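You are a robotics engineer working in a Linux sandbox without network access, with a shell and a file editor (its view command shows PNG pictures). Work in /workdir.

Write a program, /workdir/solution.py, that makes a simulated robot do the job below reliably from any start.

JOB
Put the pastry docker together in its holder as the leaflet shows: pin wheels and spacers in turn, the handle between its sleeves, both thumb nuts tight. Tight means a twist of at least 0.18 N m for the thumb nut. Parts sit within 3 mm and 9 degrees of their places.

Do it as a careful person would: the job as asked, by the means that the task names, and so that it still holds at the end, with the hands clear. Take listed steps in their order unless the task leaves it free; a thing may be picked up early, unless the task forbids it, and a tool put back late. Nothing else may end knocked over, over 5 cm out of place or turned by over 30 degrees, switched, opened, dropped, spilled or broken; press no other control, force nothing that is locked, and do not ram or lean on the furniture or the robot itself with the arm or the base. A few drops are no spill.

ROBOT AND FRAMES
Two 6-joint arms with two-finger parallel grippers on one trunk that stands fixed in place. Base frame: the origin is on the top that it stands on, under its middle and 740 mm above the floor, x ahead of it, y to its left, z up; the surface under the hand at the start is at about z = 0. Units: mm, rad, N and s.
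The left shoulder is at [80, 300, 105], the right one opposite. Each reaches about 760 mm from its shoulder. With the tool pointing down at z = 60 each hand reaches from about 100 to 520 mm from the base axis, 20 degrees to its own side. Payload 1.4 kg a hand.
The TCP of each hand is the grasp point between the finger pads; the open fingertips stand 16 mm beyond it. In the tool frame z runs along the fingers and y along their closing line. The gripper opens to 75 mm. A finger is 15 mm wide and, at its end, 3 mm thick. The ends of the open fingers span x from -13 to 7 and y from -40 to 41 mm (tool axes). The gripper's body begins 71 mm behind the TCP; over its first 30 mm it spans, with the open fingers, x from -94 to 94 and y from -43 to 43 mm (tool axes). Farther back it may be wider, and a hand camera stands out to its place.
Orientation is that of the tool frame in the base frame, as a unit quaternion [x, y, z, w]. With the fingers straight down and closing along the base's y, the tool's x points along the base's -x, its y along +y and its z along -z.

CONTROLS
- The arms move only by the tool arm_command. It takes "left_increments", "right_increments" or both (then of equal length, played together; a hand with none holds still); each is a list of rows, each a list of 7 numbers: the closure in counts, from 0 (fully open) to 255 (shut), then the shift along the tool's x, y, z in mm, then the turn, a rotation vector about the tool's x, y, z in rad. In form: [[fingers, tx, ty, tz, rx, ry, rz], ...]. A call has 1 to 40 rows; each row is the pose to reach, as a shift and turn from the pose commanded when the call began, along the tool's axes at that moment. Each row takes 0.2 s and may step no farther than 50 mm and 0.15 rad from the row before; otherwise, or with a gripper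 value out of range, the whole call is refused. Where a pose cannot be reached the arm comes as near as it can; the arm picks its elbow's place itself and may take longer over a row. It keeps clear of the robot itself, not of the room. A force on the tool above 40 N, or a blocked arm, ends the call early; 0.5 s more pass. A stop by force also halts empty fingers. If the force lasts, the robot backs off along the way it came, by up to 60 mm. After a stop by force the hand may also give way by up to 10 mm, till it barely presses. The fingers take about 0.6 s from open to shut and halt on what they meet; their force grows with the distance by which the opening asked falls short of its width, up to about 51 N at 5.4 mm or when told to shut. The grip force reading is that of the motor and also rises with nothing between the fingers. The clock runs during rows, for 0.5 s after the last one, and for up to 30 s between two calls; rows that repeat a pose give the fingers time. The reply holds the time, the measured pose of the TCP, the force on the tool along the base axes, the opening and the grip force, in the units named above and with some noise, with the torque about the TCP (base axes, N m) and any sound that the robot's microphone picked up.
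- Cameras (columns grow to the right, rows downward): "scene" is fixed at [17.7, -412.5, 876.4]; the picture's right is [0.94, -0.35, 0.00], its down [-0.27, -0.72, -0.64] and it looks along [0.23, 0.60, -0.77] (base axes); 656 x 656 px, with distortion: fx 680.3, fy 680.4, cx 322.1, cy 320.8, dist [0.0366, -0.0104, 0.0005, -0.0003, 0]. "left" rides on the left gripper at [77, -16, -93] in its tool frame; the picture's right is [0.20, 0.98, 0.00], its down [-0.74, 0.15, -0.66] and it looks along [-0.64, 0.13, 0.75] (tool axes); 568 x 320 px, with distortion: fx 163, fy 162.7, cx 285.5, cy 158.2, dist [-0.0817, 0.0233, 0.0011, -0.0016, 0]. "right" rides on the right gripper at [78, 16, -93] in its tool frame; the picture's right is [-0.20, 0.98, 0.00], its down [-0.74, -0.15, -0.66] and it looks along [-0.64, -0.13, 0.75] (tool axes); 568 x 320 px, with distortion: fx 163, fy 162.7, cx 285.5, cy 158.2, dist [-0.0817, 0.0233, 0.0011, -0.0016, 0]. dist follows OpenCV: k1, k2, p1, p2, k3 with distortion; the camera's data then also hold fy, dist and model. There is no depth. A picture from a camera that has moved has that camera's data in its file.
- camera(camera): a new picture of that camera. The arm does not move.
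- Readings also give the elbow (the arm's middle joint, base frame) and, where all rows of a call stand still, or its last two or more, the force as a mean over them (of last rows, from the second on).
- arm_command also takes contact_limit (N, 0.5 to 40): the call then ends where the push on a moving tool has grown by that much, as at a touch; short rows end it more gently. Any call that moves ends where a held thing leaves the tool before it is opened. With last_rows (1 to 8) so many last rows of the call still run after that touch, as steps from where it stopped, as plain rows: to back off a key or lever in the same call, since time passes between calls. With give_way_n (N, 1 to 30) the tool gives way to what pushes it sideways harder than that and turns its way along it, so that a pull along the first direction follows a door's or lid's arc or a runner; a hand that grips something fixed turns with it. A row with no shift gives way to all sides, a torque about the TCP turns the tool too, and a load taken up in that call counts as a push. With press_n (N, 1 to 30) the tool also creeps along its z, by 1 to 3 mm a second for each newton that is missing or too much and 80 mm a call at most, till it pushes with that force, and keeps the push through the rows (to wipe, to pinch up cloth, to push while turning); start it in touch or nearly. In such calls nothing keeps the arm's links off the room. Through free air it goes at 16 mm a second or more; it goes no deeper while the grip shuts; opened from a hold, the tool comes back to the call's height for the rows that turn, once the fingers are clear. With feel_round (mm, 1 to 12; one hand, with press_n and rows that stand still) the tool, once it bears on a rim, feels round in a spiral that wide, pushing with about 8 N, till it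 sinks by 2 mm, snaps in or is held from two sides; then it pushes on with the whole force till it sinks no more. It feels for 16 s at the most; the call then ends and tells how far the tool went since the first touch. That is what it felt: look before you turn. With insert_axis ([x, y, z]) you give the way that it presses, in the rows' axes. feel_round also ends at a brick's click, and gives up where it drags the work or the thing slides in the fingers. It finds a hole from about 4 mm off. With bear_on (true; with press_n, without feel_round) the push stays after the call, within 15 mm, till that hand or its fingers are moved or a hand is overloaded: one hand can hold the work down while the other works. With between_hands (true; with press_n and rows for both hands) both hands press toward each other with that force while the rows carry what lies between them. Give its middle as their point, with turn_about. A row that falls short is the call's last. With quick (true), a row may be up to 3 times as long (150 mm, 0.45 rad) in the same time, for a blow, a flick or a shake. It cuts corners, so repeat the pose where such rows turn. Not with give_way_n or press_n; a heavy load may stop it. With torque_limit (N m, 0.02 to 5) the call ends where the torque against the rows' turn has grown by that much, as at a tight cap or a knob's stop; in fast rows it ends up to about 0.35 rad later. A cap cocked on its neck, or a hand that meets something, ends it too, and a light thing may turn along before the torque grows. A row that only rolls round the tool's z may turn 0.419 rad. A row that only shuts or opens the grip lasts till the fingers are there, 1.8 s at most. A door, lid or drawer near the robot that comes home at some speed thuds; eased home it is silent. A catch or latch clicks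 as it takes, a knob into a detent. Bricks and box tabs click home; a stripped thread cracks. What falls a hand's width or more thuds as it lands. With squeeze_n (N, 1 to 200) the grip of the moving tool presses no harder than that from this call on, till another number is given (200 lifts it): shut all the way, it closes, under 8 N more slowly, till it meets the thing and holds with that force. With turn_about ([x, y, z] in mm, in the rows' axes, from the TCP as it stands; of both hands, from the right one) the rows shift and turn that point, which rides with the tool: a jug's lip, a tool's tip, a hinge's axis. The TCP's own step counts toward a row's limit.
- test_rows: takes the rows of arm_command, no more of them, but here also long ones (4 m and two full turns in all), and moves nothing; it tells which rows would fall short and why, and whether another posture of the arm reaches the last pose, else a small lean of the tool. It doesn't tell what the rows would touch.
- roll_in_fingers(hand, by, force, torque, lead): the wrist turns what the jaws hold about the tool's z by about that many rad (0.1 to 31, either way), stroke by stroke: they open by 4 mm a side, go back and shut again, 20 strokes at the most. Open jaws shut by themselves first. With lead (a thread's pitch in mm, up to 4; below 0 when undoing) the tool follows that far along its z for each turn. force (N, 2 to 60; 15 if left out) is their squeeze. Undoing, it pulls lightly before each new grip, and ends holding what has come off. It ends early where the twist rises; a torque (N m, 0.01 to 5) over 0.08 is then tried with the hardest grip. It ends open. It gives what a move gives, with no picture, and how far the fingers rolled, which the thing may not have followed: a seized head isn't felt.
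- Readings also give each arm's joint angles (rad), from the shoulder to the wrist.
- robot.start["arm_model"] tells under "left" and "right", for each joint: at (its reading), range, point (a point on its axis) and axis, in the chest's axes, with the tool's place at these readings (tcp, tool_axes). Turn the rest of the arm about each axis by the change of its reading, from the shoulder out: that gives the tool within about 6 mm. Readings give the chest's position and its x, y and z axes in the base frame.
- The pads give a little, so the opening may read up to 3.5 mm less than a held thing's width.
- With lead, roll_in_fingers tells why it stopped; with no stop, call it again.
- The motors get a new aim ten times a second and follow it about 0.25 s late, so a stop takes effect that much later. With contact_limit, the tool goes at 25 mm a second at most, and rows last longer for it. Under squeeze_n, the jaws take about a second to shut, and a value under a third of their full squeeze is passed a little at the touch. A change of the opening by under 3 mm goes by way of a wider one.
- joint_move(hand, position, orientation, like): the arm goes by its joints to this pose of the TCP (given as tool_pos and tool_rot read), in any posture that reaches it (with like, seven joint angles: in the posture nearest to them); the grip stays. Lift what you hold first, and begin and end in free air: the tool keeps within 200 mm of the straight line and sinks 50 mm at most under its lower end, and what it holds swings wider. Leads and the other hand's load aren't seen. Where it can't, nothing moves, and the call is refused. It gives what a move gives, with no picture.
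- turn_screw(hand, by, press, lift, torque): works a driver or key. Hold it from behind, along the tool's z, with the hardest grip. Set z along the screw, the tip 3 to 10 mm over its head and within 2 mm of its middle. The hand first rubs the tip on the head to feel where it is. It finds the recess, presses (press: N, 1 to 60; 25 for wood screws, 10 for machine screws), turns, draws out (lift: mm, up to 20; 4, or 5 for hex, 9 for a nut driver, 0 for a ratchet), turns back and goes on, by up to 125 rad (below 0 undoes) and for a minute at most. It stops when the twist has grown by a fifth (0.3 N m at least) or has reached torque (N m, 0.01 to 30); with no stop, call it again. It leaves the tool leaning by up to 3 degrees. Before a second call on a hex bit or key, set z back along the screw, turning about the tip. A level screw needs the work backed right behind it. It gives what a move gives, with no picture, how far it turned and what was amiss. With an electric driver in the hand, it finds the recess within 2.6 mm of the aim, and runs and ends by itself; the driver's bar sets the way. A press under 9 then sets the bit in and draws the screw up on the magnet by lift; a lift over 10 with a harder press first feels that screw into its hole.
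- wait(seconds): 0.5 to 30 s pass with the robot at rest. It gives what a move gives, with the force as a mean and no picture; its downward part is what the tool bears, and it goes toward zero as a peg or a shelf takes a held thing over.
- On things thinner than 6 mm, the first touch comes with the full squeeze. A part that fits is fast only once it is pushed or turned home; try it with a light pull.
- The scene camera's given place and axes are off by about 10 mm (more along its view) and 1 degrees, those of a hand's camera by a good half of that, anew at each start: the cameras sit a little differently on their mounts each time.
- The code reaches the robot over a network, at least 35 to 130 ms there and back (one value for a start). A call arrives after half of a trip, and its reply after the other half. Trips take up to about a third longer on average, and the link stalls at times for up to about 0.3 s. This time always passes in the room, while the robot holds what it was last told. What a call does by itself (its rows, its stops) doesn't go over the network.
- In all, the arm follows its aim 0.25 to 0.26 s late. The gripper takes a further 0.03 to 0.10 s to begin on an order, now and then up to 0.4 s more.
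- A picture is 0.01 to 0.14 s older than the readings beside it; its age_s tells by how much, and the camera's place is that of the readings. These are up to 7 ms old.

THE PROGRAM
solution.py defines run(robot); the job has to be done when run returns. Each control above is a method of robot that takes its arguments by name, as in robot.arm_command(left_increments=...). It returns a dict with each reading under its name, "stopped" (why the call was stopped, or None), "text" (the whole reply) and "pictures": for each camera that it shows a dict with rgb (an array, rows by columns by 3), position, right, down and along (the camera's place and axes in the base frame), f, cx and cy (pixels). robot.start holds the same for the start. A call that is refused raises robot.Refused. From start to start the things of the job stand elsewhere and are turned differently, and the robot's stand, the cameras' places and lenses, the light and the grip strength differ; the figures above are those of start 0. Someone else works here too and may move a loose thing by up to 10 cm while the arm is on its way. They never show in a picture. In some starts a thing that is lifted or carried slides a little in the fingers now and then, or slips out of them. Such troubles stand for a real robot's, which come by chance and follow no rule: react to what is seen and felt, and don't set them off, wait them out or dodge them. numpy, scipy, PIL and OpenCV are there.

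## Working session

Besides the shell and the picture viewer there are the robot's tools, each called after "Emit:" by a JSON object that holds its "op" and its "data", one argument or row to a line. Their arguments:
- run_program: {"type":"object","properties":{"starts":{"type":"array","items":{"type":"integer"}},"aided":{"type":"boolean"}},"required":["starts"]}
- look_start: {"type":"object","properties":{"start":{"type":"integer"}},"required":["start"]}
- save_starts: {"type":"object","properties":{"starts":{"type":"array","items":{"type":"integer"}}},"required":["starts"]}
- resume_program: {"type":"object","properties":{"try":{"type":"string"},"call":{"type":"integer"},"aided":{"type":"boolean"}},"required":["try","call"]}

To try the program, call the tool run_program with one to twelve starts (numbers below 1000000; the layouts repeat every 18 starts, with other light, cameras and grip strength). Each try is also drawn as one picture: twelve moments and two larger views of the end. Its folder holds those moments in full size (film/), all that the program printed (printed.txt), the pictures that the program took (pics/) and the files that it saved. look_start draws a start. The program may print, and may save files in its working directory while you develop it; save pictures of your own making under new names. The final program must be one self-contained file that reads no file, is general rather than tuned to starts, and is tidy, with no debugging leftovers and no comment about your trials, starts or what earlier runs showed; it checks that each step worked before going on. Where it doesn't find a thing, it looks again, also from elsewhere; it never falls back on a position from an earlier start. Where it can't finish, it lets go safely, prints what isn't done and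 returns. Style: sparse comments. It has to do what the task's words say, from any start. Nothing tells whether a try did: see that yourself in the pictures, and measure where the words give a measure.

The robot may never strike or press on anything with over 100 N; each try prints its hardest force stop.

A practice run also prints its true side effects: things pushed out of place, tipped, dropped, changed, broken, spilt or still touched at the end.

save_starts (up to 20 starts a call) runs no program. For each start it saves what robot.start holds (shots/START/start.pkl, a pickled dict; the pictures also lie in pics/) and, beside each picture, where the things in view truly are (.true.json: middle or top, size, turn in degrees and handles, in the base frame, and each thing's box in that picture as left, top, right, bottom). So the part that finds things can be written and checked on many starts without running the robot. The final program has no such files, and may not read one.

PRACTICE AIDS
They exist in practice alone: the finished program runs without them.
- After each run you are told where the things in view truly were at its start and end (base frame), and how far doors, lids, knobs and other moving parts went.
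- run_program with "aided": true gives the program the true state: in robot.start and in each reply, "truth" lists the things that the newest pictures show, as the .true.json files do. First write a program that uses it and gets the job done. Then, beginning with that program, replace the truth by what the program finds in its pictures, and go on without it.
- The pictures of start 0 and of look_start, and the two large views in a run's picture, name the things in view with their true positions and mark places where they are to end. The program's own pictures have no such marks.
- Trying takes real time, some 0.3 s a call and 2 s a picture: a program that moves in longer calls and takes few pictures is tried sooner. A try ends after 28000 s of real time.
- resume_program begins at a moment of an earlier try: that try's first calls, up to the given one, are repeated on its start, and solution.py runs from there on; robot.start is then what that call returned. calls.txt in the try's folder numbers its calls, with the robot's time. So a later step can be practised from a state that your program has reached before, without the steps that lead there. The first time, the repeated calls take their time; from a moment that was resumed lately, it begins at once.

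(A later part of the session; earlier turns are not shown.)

```bash
cd /workdir; cat src/g_table.py src/f_find.py
```

```text
# The work place

INNER_STANCES = [(0, 210, 330, 15, 0, 70), (-5, 300, 340, 25, 0, 45), (0, 210, 330, 15, 0, 0),
                 (-10, 230, 360, 25, -30, 80), (-15, 310, 330, 20, -20, 95),
                 (-45, 260, 350, 20, -25, 90), (-50, 330, 350, 30, 0, 40), (-70, 220, 330, 15, 0, 0),
                 (-35, 190, 300, 5, 0, 0), (-68, 300, 350, 20, 25, -90),
                 (-45, 330, 330, 20, 20, -95), (-25, 300, 330, 15, 25, -90),
                 (-20, 230, 360, 25, 30, -80)]
OUTER_STANCES = [(20, 230, 360, 25, -30, 80), (25, 300, 330, 15, -20, 90), (35, 200, 300, 5, 0, 0),
                 (55, 300, 330, 15, -25, 90), (70, 220, 330, 15, 0, 0), (85, 250, 350, 20, -25, 90)]


class Table(Scene):
    """Knows what stands where, and moves the arms among it to look."""

    def __init__(self, robot):
        self.link = Link(robot)
        super().__init__([Arm(self.link, side) for side in ("left", "right")])
        self.fixed = [block(930, 0, 900, 0, 1000, 3000, 0, 0.25)]
        self.footings = [block(*arm.chain.base[:2], 20, 0, 72, 200) for arm in self.arms]
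        self.floor = 85
        self.sides = [-420, 420]
        self.active = None

    def obstacles(self, arm, without=()):
        blocks = [block(0, 0, 900, 30), block(0, 0, 70, 60), block(1190, 0, 900, 0, 1000, 3000)]
        for other in self.arms if arm is not None else []:
            blocks += other.blocks(other.rest) if other is not arm else []
        blocks += [block(0, side + np.sign(side) * 500, 900, 0, 3000, 1000) for side in self.sides]
        things = [each for thing in self.things if thing not in without for each in thing.blocks]
        return blocks + self.footings + self.fixed + things

    def go(self, arm, posture, opening=None):
        if self.active not in (None, arm):
            self.park(self.active)
        self.active = arm
        arm.travel(posture, self.obstacles(arm) + [block(0, 0, self.floor, 0, 3000, 3000)], opening)

    def stances(self, arm, rows, room=12):
        """Those of the stances, mirrored to the arm's side, that are free."""
        mirror = [arm.outward, 1, 1, 1, arm.outward, arm.outward]
        postures = np.array([arm.chain.stance(*np.multiply(row, mirror)) for row in rows])
        return list(postures[arm.gap(postures, self.obstacles(arm), 75) > room])

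    def park(self, arm):
        free = self.stances(arm, [(swing, 170, 340, 10, 0, 0) for swing in range(60, -21, -20)])
        if not free:
            raise Setback("no room to put the arm aside")
        self.go(arm, free[0])
        arm.rest, self.active = free[0], None

    def picture(self, arm):
        self.link.call("wait", seconds=0.6)
        return View(arm, self.link.call("camera", camera=arm.side)["pictures"][arm.side])

    def sweep(self, arm, postures):
        views = []
        for posture in postures:
            with contextlib.suppress(Setback):
                self.go(arm, posture, (75, 30)[len(views) % 2])
                views.append(self.picture(arm))
        return views

    def missing(self):
        return [kind for kind, count in COUNTS.items()
                if sum(thing.kind == kind for thing in self.things) < count]

    def widen(self):
        """The arms may go a little beyond the outermost part: the walls are farther."""
        spots = np.array([thing.corners[:, Y].mean() for thing in self.things] + [0])
        self.sides = [min(self.sides[0], spots.min() - 200), max(self.sides[1], spots.max() + 125)]

    def take_stock(self, kinds):
        top = TopMap(self.views)
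        leaflets = top.leaflets()
        top.complete(self.things, kinds, leaflets + self.footings)
        self.register(self.views, (2.5, 2, 1.5, 1))
        self.fixed = leaflets + top.clutter(self.things, leaflets + self.footings)
        self.widen()

    def survey(self):
        """Calibrates both arms and finds the parts, from pictures taken all over the table."""
        self.park(self.arms[0])
        for arm in self.arms[::-1]:
            views = self.sweep(arm, self.stances(arm, INNER_STANCES))
            if len(views) < 8:
                raise Setback("the table could not be looked over")
            self.views += views
            self.tips += [(views[first], fingertips(views[first::2])) for first in (0, 1)]
        self.bootstrap()
        self.take_stock([kind for kind in COUNTS if kind not in ("frame", "plate")])
        self.things = []
        self.take_stock(COUNTS)
        visited = []
        for arm in self.arms * 3:
            outermost = max([thing.middle[Y] * arm.outward for thing in self.things], default=0)
            fresh = [posture for posture in self.stances(arm, OUTER_STANCES)
                     if not any(np.allclose(posture, other) for other in visited)]
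            if fresh and (self.missing() or outermost > 480):
                visited += fresh
                self.views += self.sweep(arm, fresh)
                self.register(self.views, (3, 1.5))
                self.take_stock(self.missing())
        self.views, self.calibrated, self.floor = [], True, 0
        for thing in list(self.things):
            self.note(thing, thing.pose)
            if thing.kind in ("frame", "plate"):
                kind, seat = ("board", ON_BOARD) if thing.kind == "frame" else ("rack", shift(z=13))
                pose = thing.pose @ inv(seat)
                self.things.append(Thing(kind, pose, flat_play(pose, 1.5, 0.02)))

    @staticmethod
    def note(thing, pose):
        thing.hold_at(pose, flat_play(pose, 0.6, 0.01))

    def look(self, arm, doubt=False):
        """A picture that fixes where the hand truly is, and how it holds its load."""
        view = self.picture(arm)
        if arm.load is not None:
            self.measure_load(view, arm.load, doubt)
            view.cover_hand(arm.load.bodies)
        self.register([view], (4, 2.5, 1.5, 1))
        arm.local = view.pose @ inv(arm.camera(view.posture)[0])
        return view

    @staticmethod
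    def measure_load(view, load, doubt):
        """Fits the load near its last known hold, and farther off if that fails or is in doubt."""
        close = copy.copy(view)
        close.pose, close.clear = view.arm.mount, view.without([])
        hand = Thing(None, shift(), None)
        hand.shape = Shape()
        for body in hand_bodies(view.opening):
            hand.shape.solid(body)
        pads, own = adjoint(inv(load.pose) @ shift(z=9)), np.eye(6)[:, 5:]
        spins = {"wheel": 0.15, "nut": 0.03, "spacer": 1e-3, "sleeve": 1e-3}
        best = None
        for slide, pivot in ((1.5, 0.04), (5, 0.2)):
            play = np.hstack([pads * [slide, 0.4, slide, 0.015, pivot, 0.015], own * spins.get(load.kind, 0)])
            trial = Thing(load.kind, load.pose, play)
            trial.search([close], [hand], 1200)
            trial.support = trial.fit([close], [hand])
            if best is None or trial.support > best.support + 0.06:
                best = trial
            if best.support > 0.38 and not doubt:
                break
        load.pose, load.support = best.pose, best.support

    def refind(self, thing, view):
        """Fits a thing anew near its known place; tells whether it is still there."""
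        others = [other for other in self.things if other is not thing]
        found = max((examine(thing.kind, thing.pose, [view], others, spread) for spread in (2, 6)),
                    key=lambda each: each.support)
        thing.support = found.support
        if found.support > 0.4:
            self.note(thing, found.pose)
        return found.support > 0.4

    def tour(self, near):
        """Pictures from high up, taken one after the other, first those that show the spot near."""
        stops = [(arm, posture) for arm in self.arms if arm.load is None
                 for posture in self.stances(arm, INNER_STANCES + OUTER_STANCES)]

        def distance(stop):
            camera = stop[0].camera(stop[1])[0]
            spot = camera[:3, 3] - camera[:3, Z] * camera[Z, 3] / min(camera[Z, Z], -0.7) / 2
            return norm((spot - near)[:2]) + 120 * (stop[0] is not self.active)

        while stops:
            arm, posture = stops.pop(np.argmin([distance(stop) for stop in stops]))
            with contextlib.suppress(Setback):
                self.go(arm, posture, 75)
                yield self.look(arm)

    def search(self, kind, near, views=()):
        """Looks for a thing that is gone from its place; tells whether it was found."""
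        views, count, tour = list(views), len(self.things), self.tour(near)
        tall = [thing for thing in self.things if thing.middle[Z] > 30]
        while fresh := list(itertools.islice(tour, 2 if len(views) < 4 else 4)):
            views += fresh
            TopMap(views[-12:], tall).complete(self.things, [kind], self.fixed + self.footings, True)
            if len(self.things) > count:
                for thing in self.things[count:]:
                    self.note(thing, thing.pose)
                self.widen()
                return True
        return False


# Finding things

CELL = 2.5
MAP = np.stack(np.meshgrid(np.arange(60, 680, CELL), np.arange(-720, 900, CELL), 8.0,
                           indexing="ij"), -1)[:, :, 0]
COUNTS = {"holder": 1, "frame": 1, "plate": 1, "handle": 1, "wheel": 5, "spacer": 4,
          "sleeve": 2, "nut": 2}
TONES = {"spacer": BLUE, "sleeve": BLACK, "nut": BLACK, "handle": RED}
RESTS = {"wheel": [shift()], "holder": [shift()],
         "spacer": [shift(), shift(0, -6, 11) @ ON_SIDE],
         "sleeve": [shift(), shift(0, -24, 11.3) @ ON_SIDE],
         "nut": [shift(), shift(0, -7, 12.4) @ ON_SIDE],
         "handle": [shift(-59), shift(-59, -12, 12) @ ON_SIDE],
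         "plate": [shift(z=13), shift()],
         "frame": [shift(0, -64, 15) @ spin(X, -94.8 * DEG) @ spin(Z, turn) for turn in (0, np.pi)]}


def footprint(corners, size):
    rim = cv2.convexHull((corners[:, ::-1] * 16).round().astype(np.int32))
    return cv2.fillConvexPoly(np.zeros(size, np.float32), rim, 1, shift=4)


def grown(mask, cells):
    return cv2.dilate(mask, cv2.getStructuringElement(cv2.MORPH_ELLIPSE, (2 * cells + 1,) * 2))


def covered(things, cells):
    mask = np.zeros(MAP.shape[:2], np.float32)
    for thing in things:
        mask += footprint((thing.corners - MAP[0, 0])[:, :2] / CELL, mask.shape)
    return grown(mask, cells) > 0


def patches(mask):
    count, labels = cv2.connectedComponents(mask.astype(np.uint8))
    return [MAP[labels == label] for label in range(1, count)]


def best_views(views, thing, count=4):
    corners, middle = thing.corners, thing.middle
    sharpness = [view.locate(corners)[1].mean() ** 3 * view.pose[Z, 3]
                 / norm(view.pose[:3, 3] - middle) ** 2 for view in views]
    return [views[i] for i in np.argsort(sharpness)[::-1][:count]
            if sharpness[i] > max(0.4 * max(sharpness), 3e-4)]


def examine(kind, pose, views, others, spread=4.0, rise=0.05):
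    """A thing of this kind fitted near the pose, with the support that the pictures give it."""
    found = Thing(kind, pose, None)
    views = best_views(views, found) if len(views) > 1 else views
    turn = {"wheel": 0.15, "nut": 0.2}.get(kind, 1e-3) if found.upright else 0.02 * spread
    for phase in (0, 15 * DEG, 30 * DEG)[:(1 + 2 * (kind == "wheel")) * bool(views)]:
        thing = Thing(kind, pose @ spin(Z, phase), flat_play(pose, spread, turn, rise))
        thing.search(views, others)
        thing.support = thing.fit(views, others)
        found = max(found, thing, key=lambda each: each.support)
    return found


class TopMap:
    """The tones of the table top as a set of pictures shows it."""

    def __init__(self, views, tall=()):
        self.views = views
        self.tones = np.zeros(MAP.shape[:2] + (4,), np.float32)
        total = np.full(MAP.shape[:2], 1e-4, np.float32)
        for view in views:
            pixels, seen = view.locate(MAP)
            clear = view.without([apply(inv(view.pose), thing.corners) for thing in tall])
            weight = seen * (view.pose[Z, 3] / norm(MAP - view.pose[:3, 3], axis=2)) ** 5
            weight *= view.sample(clear.astype(np.float32), pixels)
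            self.tones += weight[..., None] * view.sample(view.tones(), pixels)
            total += weight
        self.tones /= total[..., None]
        self.well_seen = total > 0.015

    def leaflets(self):
        """Blocks for the leaflets, which stand at the back and lean away."""
        taken = (self.tones.sum(2) > 0.55).astype(np.uint8)
        closed = cv2.morphologyEx(taken, cv2.MORPH_CLOSE, np.ones((11, 11)))
        wide = cv2.morphologyEx(closed, cv2.MORPH_OPEN, np.ones((3, 75)))
        blocks = []
        for patch in patches(taken & grown(wide, 4)):
            if patch[:, X].max() > 620 and len(patch) > 1500:
                foot = patch[patch[:, X] < patch[:, X].min() + 45]
                yaw = (block_round(foot)[6] + np.pi / 4) % (np.pi / 2) - np.pi / 4
                foot = apply(spin(Z, -yaw), foot)
                (near, right, _), (_, left, _) = foot.min(0), foot.max(0)
                middle = apply(spin(Z, yaw), [near + 156, (left + right) / 2, 0])
                blocks.append(block(*middle[:2], 300, 0, 300, left - right + 6, yaw, 0.25))
        return blocks

    def clutter(self, things, blocks):
        """Blocks for whatever else stands on the table."""
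        taken = (self.tones.sum(2) > 0.45) & ~covered(things, 20) & (clearance(MAP[:, :, None], 0, blocks) > 45)
        taken = cv2.morphologyEx(taken.astype(np.uint8), cv2.MORPH_OPEN, np.ones((7, 7)))
        return [block_round(patch + [0, 0, 54]) for patch in patches(taken) if patch[:, X].max() > 130]

    def proposals(self, kind, rest, allowed):
        """Poses at which the map has the kind's tone and form, the best first."""
        corners, tones = apply(rest, SHAPES[kind].corners), self.tones[..., TONES.get(kind, PALE)]
        size = int(norm(corners[:, :2], axis=1).max() / CELL) + 8
        yaws = np.arange(0, np.pi, 4 if kind in ROUND and rest[Z, Z] > 0.9 else 10 * DEG)
        scores = []
        for yaw in yaws:
            rim, shape = apply(spin(Z, yaw), corners)[:, :2] / CELL, (2 * size + 1,) * 2
            whole = footprint(rim + size, shape)
            core = footprint(rim * 0.65 + size, shape) if kind == "wheel" else whole
            around = grown(whole, 6) - grown(whole, 2)
            scores.append(cv2.filter2D(tones, -1, core / core.sum() - 1.3 * around / around.sum()))
        best, yaws = np.max(scores, 0), yaws[np.argmax(scores, 0)]
        peaks = np.argwhere((best == cv2.dilate(best, np.ones((9, 9)))) & (best > 0.15) & allowed)
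        return [shift(*MAP[row, column, :2]) @ spin(Z, yaws[row, column])
                for row, column in sorted(peaks, key=lambda peak: -best[tuple(peak)])]

    def candidates(self, kind, count, allowed, things, fallen):
        found = []
        for rest in RESTS[kind] if fallen else RESTS[kind][:kind != "frame"]:
            for spot in self.proposals(kind, rest, allowed)[:count + (8 if kind in ROUND else 3)]:
                turns = {"handle": (0, np.pi), "frame": (0, np.pi),
                         "holder": (np.pi * (spot[Y, X] > 0),)}.get(kind, (0,))
                found += [examine(kind, spot @ spin(Z, turn) @ rest, self.views, things) for turn in turns]
        for spot in self.proposals("board", shift(), allowed)[:3 * (kind == "frame")]:
            boards = [examine("laden board", spot @ spin(Z, turn * np.pi / 2), self.views, things, 6)
                      for turn in range(4)]
            board = max(boards, key=lambda each: each.support)
            found.append(examine(kind, board.pose @ ON_BOARD, self.views, things, 1.5))
        return found

    def complete(self, things, kinds, blocks, fallen=False):
        """Adds to things those of these kinds that it lacks and the pictures show."""
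        open_ground = self.well_seen & (clearance(MAP[:, :, None], 0, blocks) > 5)
        for kind in kinds:
            missing = COUNTS[kind] - sum(thing.kind == kind for thing in things)
            rivals = [thing for thing in things if thing.kind in COUNTS]
            found = self.candidates(kind, missing, open_ground & ~covered(rivals, 1), things, fallen)
            taken = []
            for thing in sorted(found, key=lambda thing: -thing.support):
                alone = all(norm(thing.middle - other.middle) > 22 for other in taken)
                if alone and len(taken) < missing and thing.support > 0.42:
                    thing.hold_at(thing.pose, flat_play(thing.pose, 10, 0.1))
                    taken.append(thing)
            things += taken
```

```bash
cd /workdir; cat src/d_shapes.py src/e_scene.py
```

```text
# The parts

def circle(diameter, corners=24, x=0.0):
    angles = (np.arange(corners) + 0.5) * 2 * np.pi / corners
    return np.column_stack([np.cos(angles), np.sin(angles)]) * diameter / 2 + [x, 0]


def rectangle(length, width, radius=0.0, x=0.0):
    corners = circle(2 * radius, 20 if radius else 4)
    return corners + np.sign(circle(1, len(corners))) * [length / 2 - radius, width / 2 - radius] + [x, 0]


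class Shape:
    """Convex solids, and edge points: place, tangent, two face normals, sharpness, length."""

    def __init__(self):
        self.edges = np.zeros((0, 14))
        self.solids, self.bodies = [], []

    def add_edges(self, starts, ends, one, other, sharp):
        lengths = norm(ends - starts, axis=1, keepdims=True)
        counts = np.maximum((lengths / 1.5).round(), 1)
        rows = np.hstack(np.broadcast_arrays(starts, (ends - starts) / lengths, one, other))
        rows = np.column_stack([rows, np.broadcast_to(sharp, len(rows)), lengths / counts])
        rows = np.repeat(rows, counts[:, 0].astype(int), 0)
        steps = np.concatenate([np.arange(count) + 0.5 for count in counts[:, 0]])
        rows[:, :3] += rows[:, 3:6] * rows[:, 13:] * steps[:, None]
        self.edges = np.vstack([self.edges, rows])

    def prism(self, base, low, high, place=np.eye(4), top=None, rims=(True, True)):
        """rims: for the lower and upper rim, whether it is sharp, or None if it is no edge."""
        lower = apply(place, np.insert(base, 2, low, 1))
        upper = apply(place, np.insert(base if top is None else top, 2, high, 1))
        normals = np.cross(np.roll(lower, -1, 0) - lower, upper - lower)
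        normals /= norm(normals, axis=1, keepdims=True)
        for rim, facing, sharp in zip((lower, upper), (-1, 1), rims):
            if sharp is not None:
                self.add_edges(rim, np.roll(rim, -1, 0), normals, facing * place[:3, Z], sharp)
        self.add_edges(lower, upper, normals, np.roll(normals, 1, 0), len(base) == 4)
        return self.solid(np.vstack([lower, upper]))

    def solid(self, corners):
        self.bodies.append(corners)
        self.solids.append(np.unique(ConvexHull(corners).equations.round(5), axis=0))
        return self

    def hole(self, rim, *faces):
        for height, facing in zip(faces, (1, -1)):
            corners = np.insert(rim, 2, height, 1)
            self.add_edges(corners, np.roll(corners, -1, 0), [0, 0, facing], [0, 0, facing], True)
        return self

    def join(self, other, place):
        vectors = (other.edges[:, 3:12].reshape(-1, 3) @ place[:3, :3].T).reshape(-1, 9)
        edges = np.hstack([apply(place, other.edges[:, :3]), vectors, other.edges[:, 12:]])
        self.edges = np.vstack([self.edges, edges])
        for body in other.bodies:
            self.solid(apply(place, body))
        return self

    def hides(self, points, eye):
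        planes = np.vstack(self.solids)
        firsts = np.cumsum([0] + [len(solid) for solid in self.solids[:-1]])
        rate = (eye - points) @ planes[:, :3].T + 1e-9
        crossing = -(points @ planes[:, :3].T + planes[:, 3] + 0.25) / rate
        enters = np.maximum.reduceat(np.where(rate < 0, crossing, 0), firsts, 1)
        leaves = np.minimum.reduceat(np.where(rate > 0, crossing, 1), firsts, 1)
        return (np.maximum(enters, 0) < np.minimum(leaves, 1)).any(1)

    def visible(self, eye):
        rays = eye - self.edges[:, :3]
        rays /= norm(rays, axis=1, keepdims=True)
        one, other = (rays * self.edges[:, 6:9]).sum(1), (rays * self.edges[:, 9:12]).sum(1)
        edges = self.edges[(one * other < 0) | (self.edges[:, 12] * np.minimum(one, other) > 0.1)]
        return edges[~self.hides(edges[:, :3], eye)]

    def corners(self):
        corners = np.vstack(self.bodies)
        return corners[ConvexHull(corners).vertices]

    def centre(self):
        return (self.corners.min(0) + self.corners.max(0)) / 2

    def radius(self):
        return norm(self.corners - self.centre, axis=1).max()


AXLE, BAR = -28, 28
HOLDER_TOP, SHOULDER, STUD_TOP = 22, 127, 143
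ALONG_X, ON_SIDE = spin(Y, np.pi / 2), spin(X, -np.pi / 2)
ON_BOARD = spin(Z, np.pi / 2) @ shift(0, -72, 24) @ ON_SIDE


def ring_shape(diameter, bore, height, corners=24):
    return Shape().prism(circle(diameter, corners), 0, height).hole(circle(bore, 16), height, 0)


def wheel_shape():
    shape = ring_shape(34, 11.2, 14, 32)
    for pin in range(16):
        place = shift(z=7 + 3.5 * (-1) ** pin) @ spin(Z, pin * np.pi / 8) @ ALONG_X
        shape.prism(circle(4.4, 6), 17, 26.3, place, circle(2.9, 6), (None, False))
    return shape


def plate_shape():
    shape = Shape().prism(rectangle(86, 30, 8.5), 0, 5)
    return shape.hole(circle(6.6, 12, AXLE), 5, 0).hole(circle(6.6, 12, BAR), 5, 0)


def handle_shape():
    shape = Shape().prism(rectangle(22.5, 22.5), 0, 24).hole(rectangle(11.3, 11.3), 24, 0)
    profile = [(11.2, 15.5), (26, 15.6), (40, 22.9), (89, 24.8), (122, 24.6), (130, 17.6)]
    for (start, thin), (end, thick) in zip(profile, profile[1:]):
        shape.prism(circle(thin), start, end, shift(z=12.2) @ ALONG_X, circle(thick),
                    (None, False if end == 130 else None))
    return shape


def frame_shape():
    shape = Shape().prism(rectangle(86, 30, 8.5), 0, 5)
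    shape.prism(circle(8.8, 20, AXLE), 5, SHOULDER).prism(rectangle(9.8, 9.8, 0, BAR), 5, SHOULDER)
    for x, foot in ((AXLE, 13.5), (BAR, 11)):
        shape.prism(circle(5.6, 12, x), SHOULDER, STUD_TOP, rims=(None, True))
        shape.prism(circle(0.7 * foot, 16, x), -15, -11, top=circle(foot, 16, x), rims=(False, None))
        shape.prism(circle(foot, 16, x), -11, 0, rims=(None, True))
    return shape


def holder_shape():
    shape = Shape().prism(rectangle(120, 56, 8.3), 1, HOLDER_TOP, rims=(None, True))
    shape.hole(circle(17, 20, AXLE), HOLDER_TOP).hole(circle(13, 20, BAR), HOLDER_TOP)
    return shape.prism(rectangle(160, 20), 0, 2, rims=(False, False))


def rack_shape(length, width, rail, spacing, height):
    shape = Shape().prism(rectangle(length, width), 0, 4.5)
    for x in (-spacing / 2, spacing / 2):
        shape.prism(rectangle(6, rail, 0, x), 4.5, height)
    return shape


SHAPES = {"wheel": wheel_shape(), "spacer": ring_shape(21.8, 11.5, 12),
          "sleeve": ring_shape(22.5, 16, 48), "nut": ring_shape(25.6, 7, 14, 12),
          "handle": handle_shape(), "plate": plate_shape(), "frame": frame_shape(),
          "holder": holder_shape(), "board": rack_shape(118, 108, 100, 90, 19),
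          "rack": rack_shape(76, 50, 38, 30, 13)}
SHAPES["laden board"] = Shape().join(SHAPES["board"], shift()).join(SHAPES["frame"], ON_BOARD)
ROUND = ("wheel", "spacer", "sleeve", "nut")


# The scene

SAMPLES = np.random.default_rng(0).normal(size=(1200, 7)) * (np.arange(1200) > 0)[:, None]


def flat_play(pose, spread, turn, rise=0.05, tip=1e-3):
    """The play of a thing that lies on the table, in its own axes."""
    axes = block_diag(pose[:3, :3].T, pose[:3, :3].T)
    return axes * [spread, spread, rise, tip, tip, turn]


class Thing:
    """Something in the pictures. The columns of play are the ways it may differ from anchor."""

    def __init__(self, kind, pose, play):
        self.kind, self.shape = kind, SHAPES.get(kind)
        self.pose = self.anchor = pose
        self.play = play
        self.landmark = True
        self.support = 0

    @property
    def firmness(self):
        return inv(self.play @ self.play.T)

    @property
    def corners(self):
        return apply(self.pose, self.shape.corners)

    @property
    def middle(self):
        return apply(self.pose, self.shape.centre)

    @property
    def upright(self):
        return self.kind in ROUND and self.pose[Z, Z] > 0.8

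    @property
    def bodies(self):
        bodies = [self.shape.corners] if self.kind in ("wheel", "handle") else self.shape.bodies
        return [apply(self.pose, body) for body in bodies]

    @property
    def balls(self):
        points = apply(self.pose, self.shape.edges[:, :3])
        return np.insert(points[np.unique(points // 20, axis=0, return_index=True)[1]], 3, 5, 1)

    @property
    def blocks(self):
        if self.upright:
            corners = self.corners
            radius = norm(corners[:, :2] - self.middle[:2], axis=1).max()
            return [block(*self.middle[:2], corners[:, Z].max(), radius)]
        return [block_round(body) for body in self.bodies]

    def hold_at(self, pose, play):
        self.pose = self.anchor = pose
        self.play = play

    def may_hide(self, other, eye):
        near, far = self.middle - eye, other.middle - eye
        share = min(near @ far / (far @ far), 1)
        return norm(near - share * far) < self.shape.radius + share * other.shape.radius

    def search(self, views, others=(), count=400):
        """Moves the thing within its play to where its outline agrees best with the pictures."""
        best = np.zeros(self.play.shape[1])
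        for scale, samples in ((1, count), (0.3, count // 3)):
            steps = best + scale * SAMPLES[:samples, :len(best)]
            poses = self.anchor @ twist(steps @ self.play.T)
            outlines = [view.outline(self, others) for view in views]
            scores = sum(view.agreement(outline, poses) for view, outline in zip(views, outlines))
            scores = scores / (sum(map(len, outlines)) + 1) - 0.005 * (steps ** 2).sum(1)
            best, self.pose = steps[scores.argmax()], poses[scores.argmax()]
        return scores.max()

    def fit(self, views, others=(), radii=(2.5, 1.5, 1, 1)):
        """Fits the pose to the edges; gives the share of the outline that is then seen."""
        for radius in radii:
            hessian = self.firmness
            gradient = -hessian @ untwist(inv(self.anchor) @ self.pose)
            seen = [[0]]
            for view in views:
                outline = view.outline(self, others)
                if len(outline):
                    sighting, place = view.sighting(outline, radius), inv(view.pose) @ self.pose
                    misses, slopes = view.residuals(apply(place, sighting[:, :3]), sighting)
                    weights = sighting[:, 7] / (1 + (misses / radius) ** 2)
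                    slopes = slopes @ adjoint(place) * weights[:, None]
                    hessian = hessian + slopes.T @ slopes
                    gradient = gradient + slopes.T @ (misses * weights)
                    seen.append(sighting[:, 7] ** 2 * (np.abs(misses) < 0.7))
            self.pose = self.pose @ twist(np.linalg.solve(hessian, gradient))
        return np.concatenate(seen).mean()


class Scene:
    """Keeps the things and the arms' calibration in agreement with all pictures."""

    ARM_PLAY = np.r_[[1.5 * DEG] * 3, [2.5 * DEG] * 3, [3] * 3, [0.6 * DEG] * 2, [6, 6, 9], [DEG] * 3]

    def __init__(self, arms):
        self.arms = arms
        self.views, self.tips, self.things = [], [], []
        self.calibrated = False

    def adjust(self, views, rounds, tolerance):
        """Bundle adjustment of these views, the things in them and, at first, the calibration."""
        arms = [] if self.calibrated else self.arms
        things = list({thing: None for view in views for thing in view.sightings})
        sizes = [17] * len(arms) + [6] * len(things)
        columns = dict(zip(arms + things, np.split(np.arange(sum(sizes)), np.cumsum(sizes))))
        prior = block_diag(*[np.diag(self.ARM_PLAY ** -2) for _ in arms],
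                           *[thing.firmness for thing in things])
        slacks = {}
        for _ in range(rounds if things else 0):
            state = [arm.errors for arm in arms]
            state += [untwist(inv(thing.anchor) @ thing.pose) for thing in things]
            hessian, gradient = prior.copy(), -prior @ np.concatenate(state)
            for view, sighting in self.tips if arms else []:
                misses, slopes = view.residuals(apply(inv(view.arm.mount), sighting[:, :3]), sighting)
                slopes, used = -slopes * sighting[:, 7:], columns[view.arm][11:]
                hessian[np.ix_(used, used)] += slopes.T @ slopes
                gradient[used] += slopes.T @ (misses * sighting[:, 7])
            for view in views:
                if view.sightings:
                    used = np.concatenate([columns[key] for key in (view.arm, *view.sightings)
                                           if key in columns])
                    normal = self.view_equations(view, tolerance)
                    slack = np.linalg.solve(normal[:6, :6], normal[:6, 6:])
                    normal = normal[6:, 6:] - normal[6:, :6] @ slack
                    hessian[np.ix_(used, used)] += normal[:-1, :-1]
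                    gradient[used] += normal[:-1, -1]
                    slacks[view] = slack, used
            step = np.linalg.solve(hessian, gradient)
            for arm in arms:
                arm.errors = arm.errors + step[columns[arm]]
            for thing in things:
                thing.pose = thing.pose @ twist(step[columns[thing]])
            for view, (slack, used) in slacks.items():
                view.slack = slack @ np.r_[-step[used], 1]
        for view in views:
            view.slack = view.slack * (view in slacks)
            view.pose = view.arm.camera(view.posture)[0] @ twist(view.slack)

    def view_equations(self, view, tolerance):
        """Normal equations over the view's own slack, its arm's errors and the things in it."""
        pose, effects = view.arm.camera(view.posture)
        back = inv(pose @ twist(view.slack))
        sightings = list(view.sightings.values())
        owner = np.repeat(np.arange(len(sightings)), [len(each) for each in sightings])
        places = [back @ thing.pose for thing in view.sightings]
        points = np.vstack([apply(place, each[:, :3]) for place, each in zip(places, sightings)])
        misses, slopes = view.residuals(points, np.vstack(sightings))
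        weights = np.vstack(sightings)[:, 7] / (1 + (misses / tolerance) ** 2)
        rows = [-slopes] if self.calibrated else [-slopes, -slopes @ effects]
        rows += [slopes @ adjoint(place) * (owner == i)[:, None] for i, place in enumerate(places)]
        rows = np.column_stack(rows + [misses - slopes @ view.slack]) * weights[:, None]
        normal = rows.T @ rows
        normal[:6, :6] += inv(self.wobble(effects) @ self.wobble(effects).T)
        return normal

    @staticmethod
    def wobble(effects):
        """The ways in which a camera may stand off its calibrated pose."""
        return np.hstack([effects[:, :6] * 0.2 * DEG, np.diag([0.3] * 3 + [0.001] * 3)])

    def register(self, views, radii):
        """Adjusts to the edges of the known things."""
        for radius in radii:
            for view in views:
                view.sightings = {}
                for thing in self.things:
                    near = norm(thing.middle - view.pose[:3, 3]) < 560
                    if near and thing.landmark and view.locate(thing.corners)[1].mean() > 0.3:
                        outline = view.outline(thing, self.things)
                        if len(outline) > 12:
                            view.sightings[thing] = view.sighting(outline, radius)
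            self.adjust(views, 2, radius)

    def bootstrap(self):
        """A first calibration, from blobs of colour that several pictures show."""
        for arm in self.arms:
            for _ in range(3):
                rows = [view.residuals(apply(inv(arm.mount), sighting[:, :3]), sighting)
                        for view, sighting in self.tips if view.arm is arm]
                misses, slopes = map(np.concatenate, zip(*rows))
                arm.errors[11:14] -= np.linalg.lstsq(slopes[:, :3], misses, rcond=None)[0]
        for view in self.views:
            view.pose = view.arm.camera(view.posture)[0]
            view.cover_hand()
        blobs = [(view, *blob) for view in self.views for blob in view.blobs()]
        tones = np.array([tone for _, tone, _ in blobs])
        for radius in (45, 35, 25, 18, 12, 10):
            spots = np.array([view.ground(pixel, 10)[0] for view, _, pixel in blobs])
            distances = norm(spots[:, None] - spots, axis=2) + 1e3 * (tones[:, None] != tones)
            left = np.ones(len(blobs), bool)
            for view in self.views:
                view.sightings = {}
            while left.any():
                seed = np.argmax(np.exp(-2 * (distances / radius) ** 2) @ left * left)
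                group = [i for i in np.argsort(-distances[seed]) if left[i] and distances[seed, i] < radius]
                left[group] = False
                play = flat_play(np.eye(4), 50, 1e-3, 10 if tones[seed] == BLACK else 2)
                thing = Thing(None, shift(*spots[group].mean(0)), play)
                for i in group if len(group) > 1 else []:
                    blobs[i][0].sightings[thing] = point_sighting([0, 0, 0], blobs[i][2], 1.5)
            self.adjust(self.views, 3, radius / 4)
```

```bash
cd /workdir; cat src/c_view.py; cat dev/harness.py dev/tracing.py dev/r2.py dev/ck.py dev/ed.py build.sh
```

```text
# Pictures

BLUE, BLACK, RED, PALE = range(4)
FINGERTIP = np.array([4.3, 1.66, 15.7])


def hand_bodies(opening):
    """The corners of the two fingers and of the palm, in the tool frame."""
    finger = np.array([[4, 0, 16.5], [4, 3.5, 16.5], [7.5, 0, 10], [7.5, 4.5, 10], [7.5, 0, -58],
                       [7.5, 26, -58], [-85, 0, -58], [-85, 32, -58]]) + [0, opening / 2, 0]
    return finger, finger * [1, -1, 1], grid([-94, 8], [-80, -30, 30, 80], [-62, -130]).T


class View:
    """A hand camera's picture, with the posture it was taken in and what was seen in it."""

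    def __init__(self, arm, picture):
        self.arm, self.opening = arm, arm.opening
        self.posture = arm.chain.solve(camera_pose(picture) @ inv(arm.drawn_mount))
        self.pose = arm.camera(self.posture)[0]
        self.slack = np.zeros(6)
        self.sightings = {}
        self.focal = np.array([picture["f"], picture.get("fy", picture["f"])])
        self.centre = np.array([picture["cx"], picture["cy"]])
        self.distortion = np.array(picture["dist"], float)
        self.rgb = picture["rgb"]
        self.size = np.array(self.rgb.shape[1::-1])
        self.cover_hand()
        pixels, seen = self.locate(grid(range(120, 460, 10), range(-400, 400, 10), [0]).T)
        colours = self.sample(self.rgb, pixels[None])[0][seen]
        colours = colours if len(colours) > 30 else self.rgb[:60].reshape(-1, 3)
        self.wood = np.median(colours, 0).astype(np.float32)

    def image(self):
        return cv2.GaussianBlur(self.rgb.astype(np.float32), (0, 0), 0.6)

    def without(self, bodies):
        """Which pixels are clear of these convex bodies, given in the camera's frame."""
        hidden = np.pad(np.zeros(self.size[::-1] - 2, np.uint8), 1, constant_values=1)
        for body in bodies:
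            pixels = self.project(body[body[:, Z] > 1]).clip(-2000, 2000).round().astype(np.int32)
            if len(pixels) > 2:
                cv2.fillConvexPoly(hidden, cv2.convexHull(pixels), 1)
        return cv2.dilate(hidden, np.ones((7, 7))) == 0

    def cover_hand(self, load=()):
        back = inv(self.arm.mount)
        self.clear = self.without([apply(back, body) for body in [*hand_bodies(self.opening), *load]])

    def project(self, points):
        """Pixels of points given in the camera's frame."""
        depth = np.maximum(points[..., Z], 1e-3)
        x, y = np.clip(points[..., X] / depth, -4, 4), np.clip(points[..., Y] / depth, -4, 4)
        k1, k2, p1, p2, k3 = self.distortion.tolist()
        r2 = x * x + y * y
        gain = 1 + r2 * (k1 + r2 * (k2 + r2 * k3)) + 2 * (p1 * y + p2 * x)
        return np.stack([x * gain + p2 * r2, y * gain + p1 * r2], -1) * self.focal + self.centre

    def shows(self, pixels):
        column, row = np.moveaxis(np.clip(pixels.round(), 0, self.size - 1).astype(int), -1, 0)
        return self.clear[row, column]

    def locate(self, points):
        points = apply(inv(self.pose), points)
        pixels = self.project(points)
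        return pixels, self.shows(pixels) & (points[..., Z] > 10)

    def ground(self, pixels, height):
        lens = np.column_stack([np.diag([*self.focal, 0])[:, :2], [*self.centre, 1]])
        flat = cv2.undistortPointsIter(np.reshape(pixels, (-1, 1, 2)).astype(float), lens,
                                       self.distortion, None, None, (3, 40, 1e-6))[:, 0]
        rays = np.column_stack([flat, np.ones(len(flat))]) @ self.pose[:3, :3].T
        return self.pose[:3, 3] + rays * (height - self.pose[Z, 3]) / np.minimum(rays[:, Z:], -0.01)

    def residuals(self, points, sighting):
        """How far camera-frame points lie from their seen edges, and what motion changes that."""
        pixels = self.project(points + np.vstack([np.zeros(3), 0.01 * np.eye(3)])[:, None])
        slopes = ((pixels[1:] - pixels[0]) * sighting[:, 5:7]).sum(-1).T / 0.01
        misses = ((sighting[:, 3:5] - pixels[0]) * sighting[:, 5:7]).sum(1)
        return misses, np.hstack([slopes, np.cross(points, slopes)])

    @staticmethod
    def sample(image, pixels, method=cv2.INTER_LINEAR):
        return cv2.remap(image, pixels.astype(np.float32), None, method, None, cv2.BORDER_REPLICATE)

    def field(self):
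        """Edge strength, 0 to 1, as a complex number with twice the angle of the edge's normal."""
        image = np.log(self.image + 20)
        slope = (cv2.Sobel(image, -1, 1, 0) + 1j * cv2.Sobel(image, -1, 0, 1)) / 8
        field = (slope * slope).sum(2).astype(np.complex64)
        field /= np.abs(field) + 0.008
        return cv2.GaussianBlur(field.real, (0, 0), 0.7) + 1j * cv2.GaussianBlur(field.imag, (0, 0), 0.7)

    def outline(self, thing, others=()):
        """Points of the thing's edges that this picture would show, their pixels and normals."""
        place = inv(self.pose) @ thing.pose
        edges = thing.shape.visible(inv(place)[:3, 3])
        eye = self.pose[:3, 3]
        for other in others:
            if other is not thing and other.may_hide(thing, eye):
                back = inv(other.pose)
                points = apply(back @ thing.pose, edges[:, :3])
                edges = edges[~other.shape.hides(points, apply(back, eye))]
        points = apply(place, edges[:, :3])
        pixels = self.project(points)
        tangents = self.project(apply(place, edges[:, :3] + 0.05 * edges[:, 3:6])) - pixels
        normals = tangents[:, ::-1] * [1, -1] / (norm(tangents, axis=1, keepdims=True) + 1e-9)
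        shown = np.flatnonzero(self.shows(pixels) & (points[:, Z] > 15))
        travelled = np.cumsum(np.minimum(norm(tangents[shown], axis=1) * edges[shown, 13] * 20, 3))
        pitch = max(1.5, travelled.max(initial=0) / 160)
        shown = shown[np.diff(travelled // pitch, prepend=0) > 0]
        return np.hstack([edges[shown, :3], pixels[shown], normals[shown]])

    def agreement(self, outline, poses):
        """How well the outline, moved to each pose, lies on edges of the picture."""
        points = apply((inv(self.pose) @ poses).astype(np.float32), outline[:, :3])
        column, row = np.moveaxis(np.clip(self.project(points) + 0.5, 0, self.size - 1).astype(int), -1, 0)
        return (self.field[row, column] * (outline[:, 5] - 1j * outline[:, 6]) ** 2).real.sum(1)

    def sighting(self, outline, radius):
        """The outline moved onto the picture's edges within this radius, with a weight for each."""
        offsets = np.arange(-2 * radius - 2, 2 * radius + 2.1, 0.5)
        across = outline[:, None, 3:5] + offsets[:, None] * outline[:, None, 5:7]
        profile = self.sample(self.image, across, cv2.INTER_CUBIC)
        slope = norm(profile[:, 2:] - profile[:, :-2], axis=2)
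        before, here, after = slope[:, :-2], slope[:, 1:-1], slope[:, 2:]
        peak = (here >= before) & (here > after) & (here > 7)
        places = offsets[2:-2] + peak * (before - after) / np.minimum(before - 2 * here + after, -1e-6) / 4
        scores = peak * np.minimum(here, 60) ** 0.7 * np.exp(-(places / radius) ** 2)
        best = np.arange(len(outline)), scores.argmax(1)
        weights = np.sqrt(peak[best] * np.minimum(here[best] / 25, 1))
        pixels = outline[:, 3:5] + places[best][:, None] * outline[:, 5:7]
        return np.column_stack([outline[:, :3], pixels, outline[:, 5:7], weights])

    def tones(self):
        """How blue, black, red and pale each pixel is beside the wood of the table, 0 to 1."""
        red, green, blue = np.moveaxis(np.log((self.image + 10) / (self.wood + 10)), -1, 0)
        cool = blue - red
        unshaded = np.maximum((cool - 0.05) / 0.2, (-1 - red) / 0.3)
        tones = [np.minimum((cool - 0.8) / 0.3, (-0.2 - red) / 0.3),
                 np.min([(-0.65 - red) / 0.4, (1.15 - cool) / 0.2, unshaded], 0),
                 (red - green - 0.35) / 0.3,
                 np.minimum((cool - 0.15) / 0.2, (red + 0.8) / 0.3)]
        return np.clip(np.stack(tones, -1), 0, 1)

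    def blobs(self):
        """Tone and middle pixel of each small thing that lies whole and near in the picture."""
        tones, blobs = self.tones(), []
        tones[..., PALE] *= cv2.dilate(tones[..., BLUE], np.ones((7, 7))) < 0.3
        for tone, least, most in ((BLUE, 150, 1000), (BLACK, 250, 2600), (RED, 1500, 5000),
                                  (PALE, 900, 3000)):
            patch = (tones[..., tone] > 0.5).astype(np.uint8)
            for rim in cv2.findContours(patch, cv2.RETR_EXTERNAL, cv2.CHAIN_APPROX_NONE)[0]:
                if len(rim) < 14 or not self.shows(rim).all():
                    continue
                spots = self.ground(rim, 10)
                reach = norm(spots.mean(0) - self.pose[:3, 3])
                area = cv2.contourArea(spots[:, :2].astype(np.float32))
                if least < area < most and reach < 2.1 * self.pose[Z, 3] and spots[:, X].max() < 500:
                    moments = cv2.moments(rim)
                    blobs.append((tone, np.array([moments["m10"], moments["m01"]]) / moments["m00"]))
        return blobs


def point_sighting(point, pixel, spread):
    """Rows of (point on the thing, pixel, normal of the edge, weight) for one seen point."""
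    return np.array([[*point, *pixel, *normal, 1 / spread] for normal in np.eye(2)])


def fingertips(views):
    """A sighting of both fingertips from pictures that share their opening."""
    view = views[0]
    light = np.percentile([each.image[..., 0] / each.wood[0] for each in views], 75, axis=0)
    back, rows = inv(view.arm.mount), []
    for side in (-1, 1):
        tip = (FINGERTIP + [0, view.opening / 2, 0]) * [1, side, 1]
        guess, behind = view.project(apply(back, [tip, tip - [0, 0, 5]]))
        ahead = (guess - behind) / norm(guess - behind)
        aside = np.array([-ahead[1], ahead[0]])
        along, across = np.mgrid[-45:36:0.25, -24:24:0.25]
        window = guess + along[..., None] * ahead + across[..., None] * aside
        patch = view.sample(light.astype(np.float32), window, cv2.INTER_CUBIC)
        level = (np.percentile(patch, 3) + np.median(patch[-60:])) / 2
        labels = cv2.connectedComponents((patch < level).astype(np.uint8))[1]
        inside = labels == np.bincount(labels[:, 56:-56].ravel(), minlength=2)[1:].argmax() + 1
        end = along[inside].max(initial=-45)
        if -35 < end < 35:
            pixel = guess + end * ahead + across[inside & (along > end - 2)].mean() * aside
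            rows.append(point_sighting(tip, pixel, 0.5))
    return np.vstack(rows + [np.zeros((0, 8))])


# ---- development harness (not part of the final program)
import pickle, time, traceback, sys, os
np.set_printoptions(precision=1, suppress=True, linewidth=200)
cv2.setNumThreads(1)
class Logged:
    def __init__(s, robot):
        s.robot, s.start, s.Refused = robot, robot.start, robot.Refused
        s.log = [('start', {}, s.strip(robot.start))]; s.last = robot.start; s.truth = robot.start.get('truth')
    def strip(s, r):
        r = dict(r)
        if r.get('pictures'): r['pictures'] = {k: {a: b for a, b in p.items() if a != 'rgb'} for k, p in r['pictures'].items()}
        return r
    def __getattr__(s, name):
        if name.startswith('__'): raise AttributeError(name)
        def call(**k):
            try: r = getattr(s.robot, name)(**k)
            except s.Refused as e:
                s.log.append((name, k, {'refused': str(e)})); raise
            s.log.append((name, k, s.strip(r)))
            if 'left_tool_pos' in r: s.last = r
            return r
        return call
    def save(s): pickle.dump(s.log, open('log.pkl', 'wb'))
def logged(f):
    def run(robot):
        r = Logged(robot)
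        try: f(r)
        finally: r.save()
    return run
class Pk(pickle.Pickler):
    def persistent_id(s, o):
        if isinstance(o, Logged): return ('robot', 0)
        if isinstance(o, type) and o.__module__ == Job.__module__ and globals().get(o.__name__) is o: return ('cls', o.__name__)
        if isinstance(o, Shape):
            for k, v in SHAPES.items():
                if v is o: return ('shape', k)
def checkpoint(job, name):
    t = job.table; tips, t.tips = t.tips, []
    t.link.reply = {k: v for k, v in t.link.reply.items() if k != 'pictures'}
    with open(f'ck_{name}.pkl', 'wb') as f: Pk(f).dump(job)
    t.tips = tips
def restore(path, robot):
    class U(pickle.Unpickler):
        def persistent_load(s, p): return robot if p[0] == 'robot' else globals()[p[1]] if p[0] == 'cls' else SHAPES[p[1]]
    return U(open(path, 'rb')).load()
def now(job): return '[%d %.0fs]' % (len(job.table.link.robot.log) - 1 + BASE[0], job.table.link.reply['time'])
BASE = [0]
# ---- tracing
JOB = []; OUT = []
def say(*a):
    OUT.append(now(JOB[0]) + ' ' + ' '.join(str(x) for x in a)); open('trace.txt', 'a').write(OUT[-1] + '\n')
def qs(arm): return '%s%s' % (arm.side[0], np.degrees(arm.posture).round().astype(int).tolist())
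def wrap(cls, name, before=None, after=None):
    f = cls.__dict__[name]; static = isinstance(f, staticmethod); f = f.__func__ if static else f
    def g(*a, **k):
        m = before(*a, **k) if before else None
        r = f(*a, **k)
        if after: after(r, m, *a, **k)
        return r
    setattr(cls, name, staticmethod(g) if static else g)
_init = Setback.__init__
def _sb(s, *a):
    _init(s, *a); fr = traceback.extract_stack()[:-1]
    if JOB: say('SETBACK', a[0], '<', '<'.join(f.name for f in fr[::-1] if f.name != 'g')[:70])
Setback.__init__ = _sb
LOOKS = []
def after_look(view, m, T, arm, doubt=False):
    d = untwist(inv(arm.stand @ arm.chain.tool(arm.posture + arm.errors[:6])) @ arm.tool()); s = ''
    if arm.load is not None:
        e = untwist(inv(m) @ arm.load.pose); s = 'load %s %.2f d%s %s w%.1f' % (arm.load.kind, arm.load.support, (arm.load.pose[:3, :3] @ e[:3]), np.degrees(e[3:]).round(), arm.opening)
    J = JOB[0]
    if J.frame in view.sightings: s += ' frame %s' % (lambda e: '%s %s' % (e[:3], np.degrees(e[3:])))(untwist(inv(J.frame.anchor) @ J.frame.pose))
    say('  look', qs(arm), 'fix', d[:3], 'n%d' % len(view.sightings), s)
    LOOKS.append(dict(call=len(T.link.robot.log) - 1 + BASE[0], side=arm.side, pose=view.pose, mount=arm.mount, tool=arm.tool(), opening=arm.opening, load=arm.load and (arm.load.kind, arm.load.pose), things=[(t.kind, t.pose, t.landmark) for t in T.things]))
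wrap(Table, 'look', lambda T, arm, doubt=False: arm.load and arm.load.pose, after_look)
wrap(Table, 'refind', lambda T, t, v: t.middle, lambda r, m, T, t, v: say('  refind', t.kind, r, '%.2f' % t.support, t.middle - m))
wrap(Table, 'search', lambda T, k, near, v=(): say('SEARCH', k, near), lambda r, m, T, *a: say('FOUND', r, T.things[-1].kind, T.things[-1].middle, T.things[-1].pose[2, :3], '%.2f' % T.things[-1].support))
wrap(Table, 'survey', None, lambda r, m, T: say('survey', T.missing(), np.round(T.sides), ' '.join('%s%.0f' % (t.kind[:2], t.support * 100) for t in T.things)))
wrap(Job, 'pick', lambda J, arm, part, tool: say('pick', part.kind, part.middle, arm.side, 'tilt %.0f' % np.degrees(np.arccos(-tool[2, 2]))), lambda r, m, J, arm, part, tool: say('  picked w%.1f' % arm.opening))
wrap(Job, 'set_down', lambda J, arm, stop: say('set_down', stop.kind, stop.pose[:3, 3]))
wrap(Job, 'hold_out', lambda J, arm, stop: say('hold_out', stop.pose[:3, 3]))
wrap(Arm, 'sink', lambda a, g, *x: (a.over(g), len(a.link.robot.log)), lambda r, m, a, g, h, *x: say('  sink %.1f -> %.1f (aim %.1f)' % (m[0], r, h), x, (a.tool() - g)[:2, 3], 'n%d' % (len(a.link.robot.log) - m[1]), 'rz %.1f' % a.read_pose[2, 3], 'F', a.reading('contact_force'), 'w%.1f' % a.opening))
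wrap(Job, 'approach', None, lambda r, m, arm, place, goal, off: say('  approach', np.round(off, 1), (arm.tool() - r)[:2, 3]))
wrap(Job, 'lower', None, lambda r, m, J, arm, goal: say('  lowered', (arm.tool() - goal)[:3, 3]))
wrap(Job, 'screw', lambda J, p: say('screw'), lambda r, m, J, p: say('  screwed %.2f' % p.turned))
wrap(Arm, 'swing', None, lambda r, m, a, axis, home, angle, *x, **k: None if k.get('quick') else say('  swing %.0f/%.0f' % (np.degrees(untwist(a.tool() @ inv(home))[5]), np.degrees(angle)), 'dz %.1f' % (a.tool() - home)[2, 3], 'rz %.1f' % a.read_pose[2, 3], 'T %.2f' % a.reading('wrist_torque')[2], 'w%.1f' % a.opening, (r or '')[:40]))
wrap(Job, 'confirm', None, lambda r, m, J, place: say('  confirm', place.kind, '%.2f' % place.part.support))
def before_mount(J, place):
    say('=== step', J.done, place.kind); checkpoint(J, str(J.done))
wrap(Job, 'mount', before_mount)
_cmd = Arm.command
def _c(a, *x, **k):
    r = _cmd(a, *x, **k)
    for l in a.link.reply['text'].split('\n'):
        if JOB and ('out of reach' in l or 'heard' in l): say('NOTE', l[:160])
    return r
Arm.command = _c
def finish(robot):
    pickle.dump(LOOKS, open('looks.pkl', 'wb')); J = JOB[0]
    heard = [(i + BASE[0], x['text'].split('heard:')[1].split('\n')[0][:30]) for i, (n, k, x) in enumerate(robot.log) if 'heard:' in x.get('text', '')]
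    print('done', J.done, now(J), 'cpu %.0f' % time.process_time(), 'heard', heard[:8]); print('\n'.join([l[:90] for l in OUT if 'SETBACK' in l][-4:]))
_run = run; _ji = Job.__init__
def _j(s, robot): _ji(s, robot); JOB.append(s)
Job.__init__ = _j
@logged
def run(robot):
    try: _run(robot)
    except Exception: traceback.print_exc(file=sys.stdout)
    finally: finish(robot)
from off import *
import re,json
exec(open('/workdir/dev/harness.py').read())
NM={'docker frame':'frame','pin wheel':'wheel','spacer ring':'spacer','long sleeve':'sleeve','docker handle':'handle','cheek plate':'plate','thumb nut':'nut'}
def truth(s):
    T={}
    for f in glob.glob(f'/workdir/shots/{s%18}/pics/*.true.json'):
        for t in json.load(open(f))['things']: T[(t['name'],tuple(np.round(t['centre'])))]=t
    return [(NM.get(n,n),np.array(c)) for n,c in T]
def getjob(run,name='survey'): return restore(rundir(run)+f'/ck_{name}.pkl',None)
if __name__=='__main__':
  for run in sys.argv[1:]:
    J=getjob(run); tr=truth(int(run.split('.')[1])); print(run,'fixed',[np.round(b[:6]).tolist() for b in J.table.fixed if b[2]>99])
    for t in J.table.things:
        d=min([norm(c[:2]-t.middle[:2]) for k,c in tr if k==t.kind],default=-1)
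        if d>22: print('   odd',t.kind,t.middle,round(t.support,2))
    for k,c in tr:
        if k in COUNTS and min([norm(c[:2]-t.middle[:2]) for t in J.table.things if k==t.kind],default=99)>22: print('   miss',k,c)
def sub(p,a,b,n=1):
    import glob; p=glob.glob('/workdir/src/'+p+'_*.py')[0]
    s=open(p).read(); assert a in s,(p,a); open(p,'w').write(s.replace(a,b) if n==0 else s.replace(a,b,n))
def between(p,a,b,new):
    import glob; p=glob.glob('/workdir/src/'+p+'_*.py')[0]
    s=open(p).read(); i=s.index(a); j=s.index(b,i) if b else len(s); open(p,'w').write(s[:i]+new+s[j:])
#!/bin/bash
# usage: build.sh [final | tail.py]   -> dev/sol.py always; solution.py = sources (+ harness + trace + tail)
cd /workdir; cat src/[a-z]_*.py > dev/sol.py
if [ "$1" = final ]; then cp dev/sol.py solution.py; elif [ -n "$1" ]; then cat dev/sol.py dev/harness.py dev/tracing.py $1 > solution.py; fi
```

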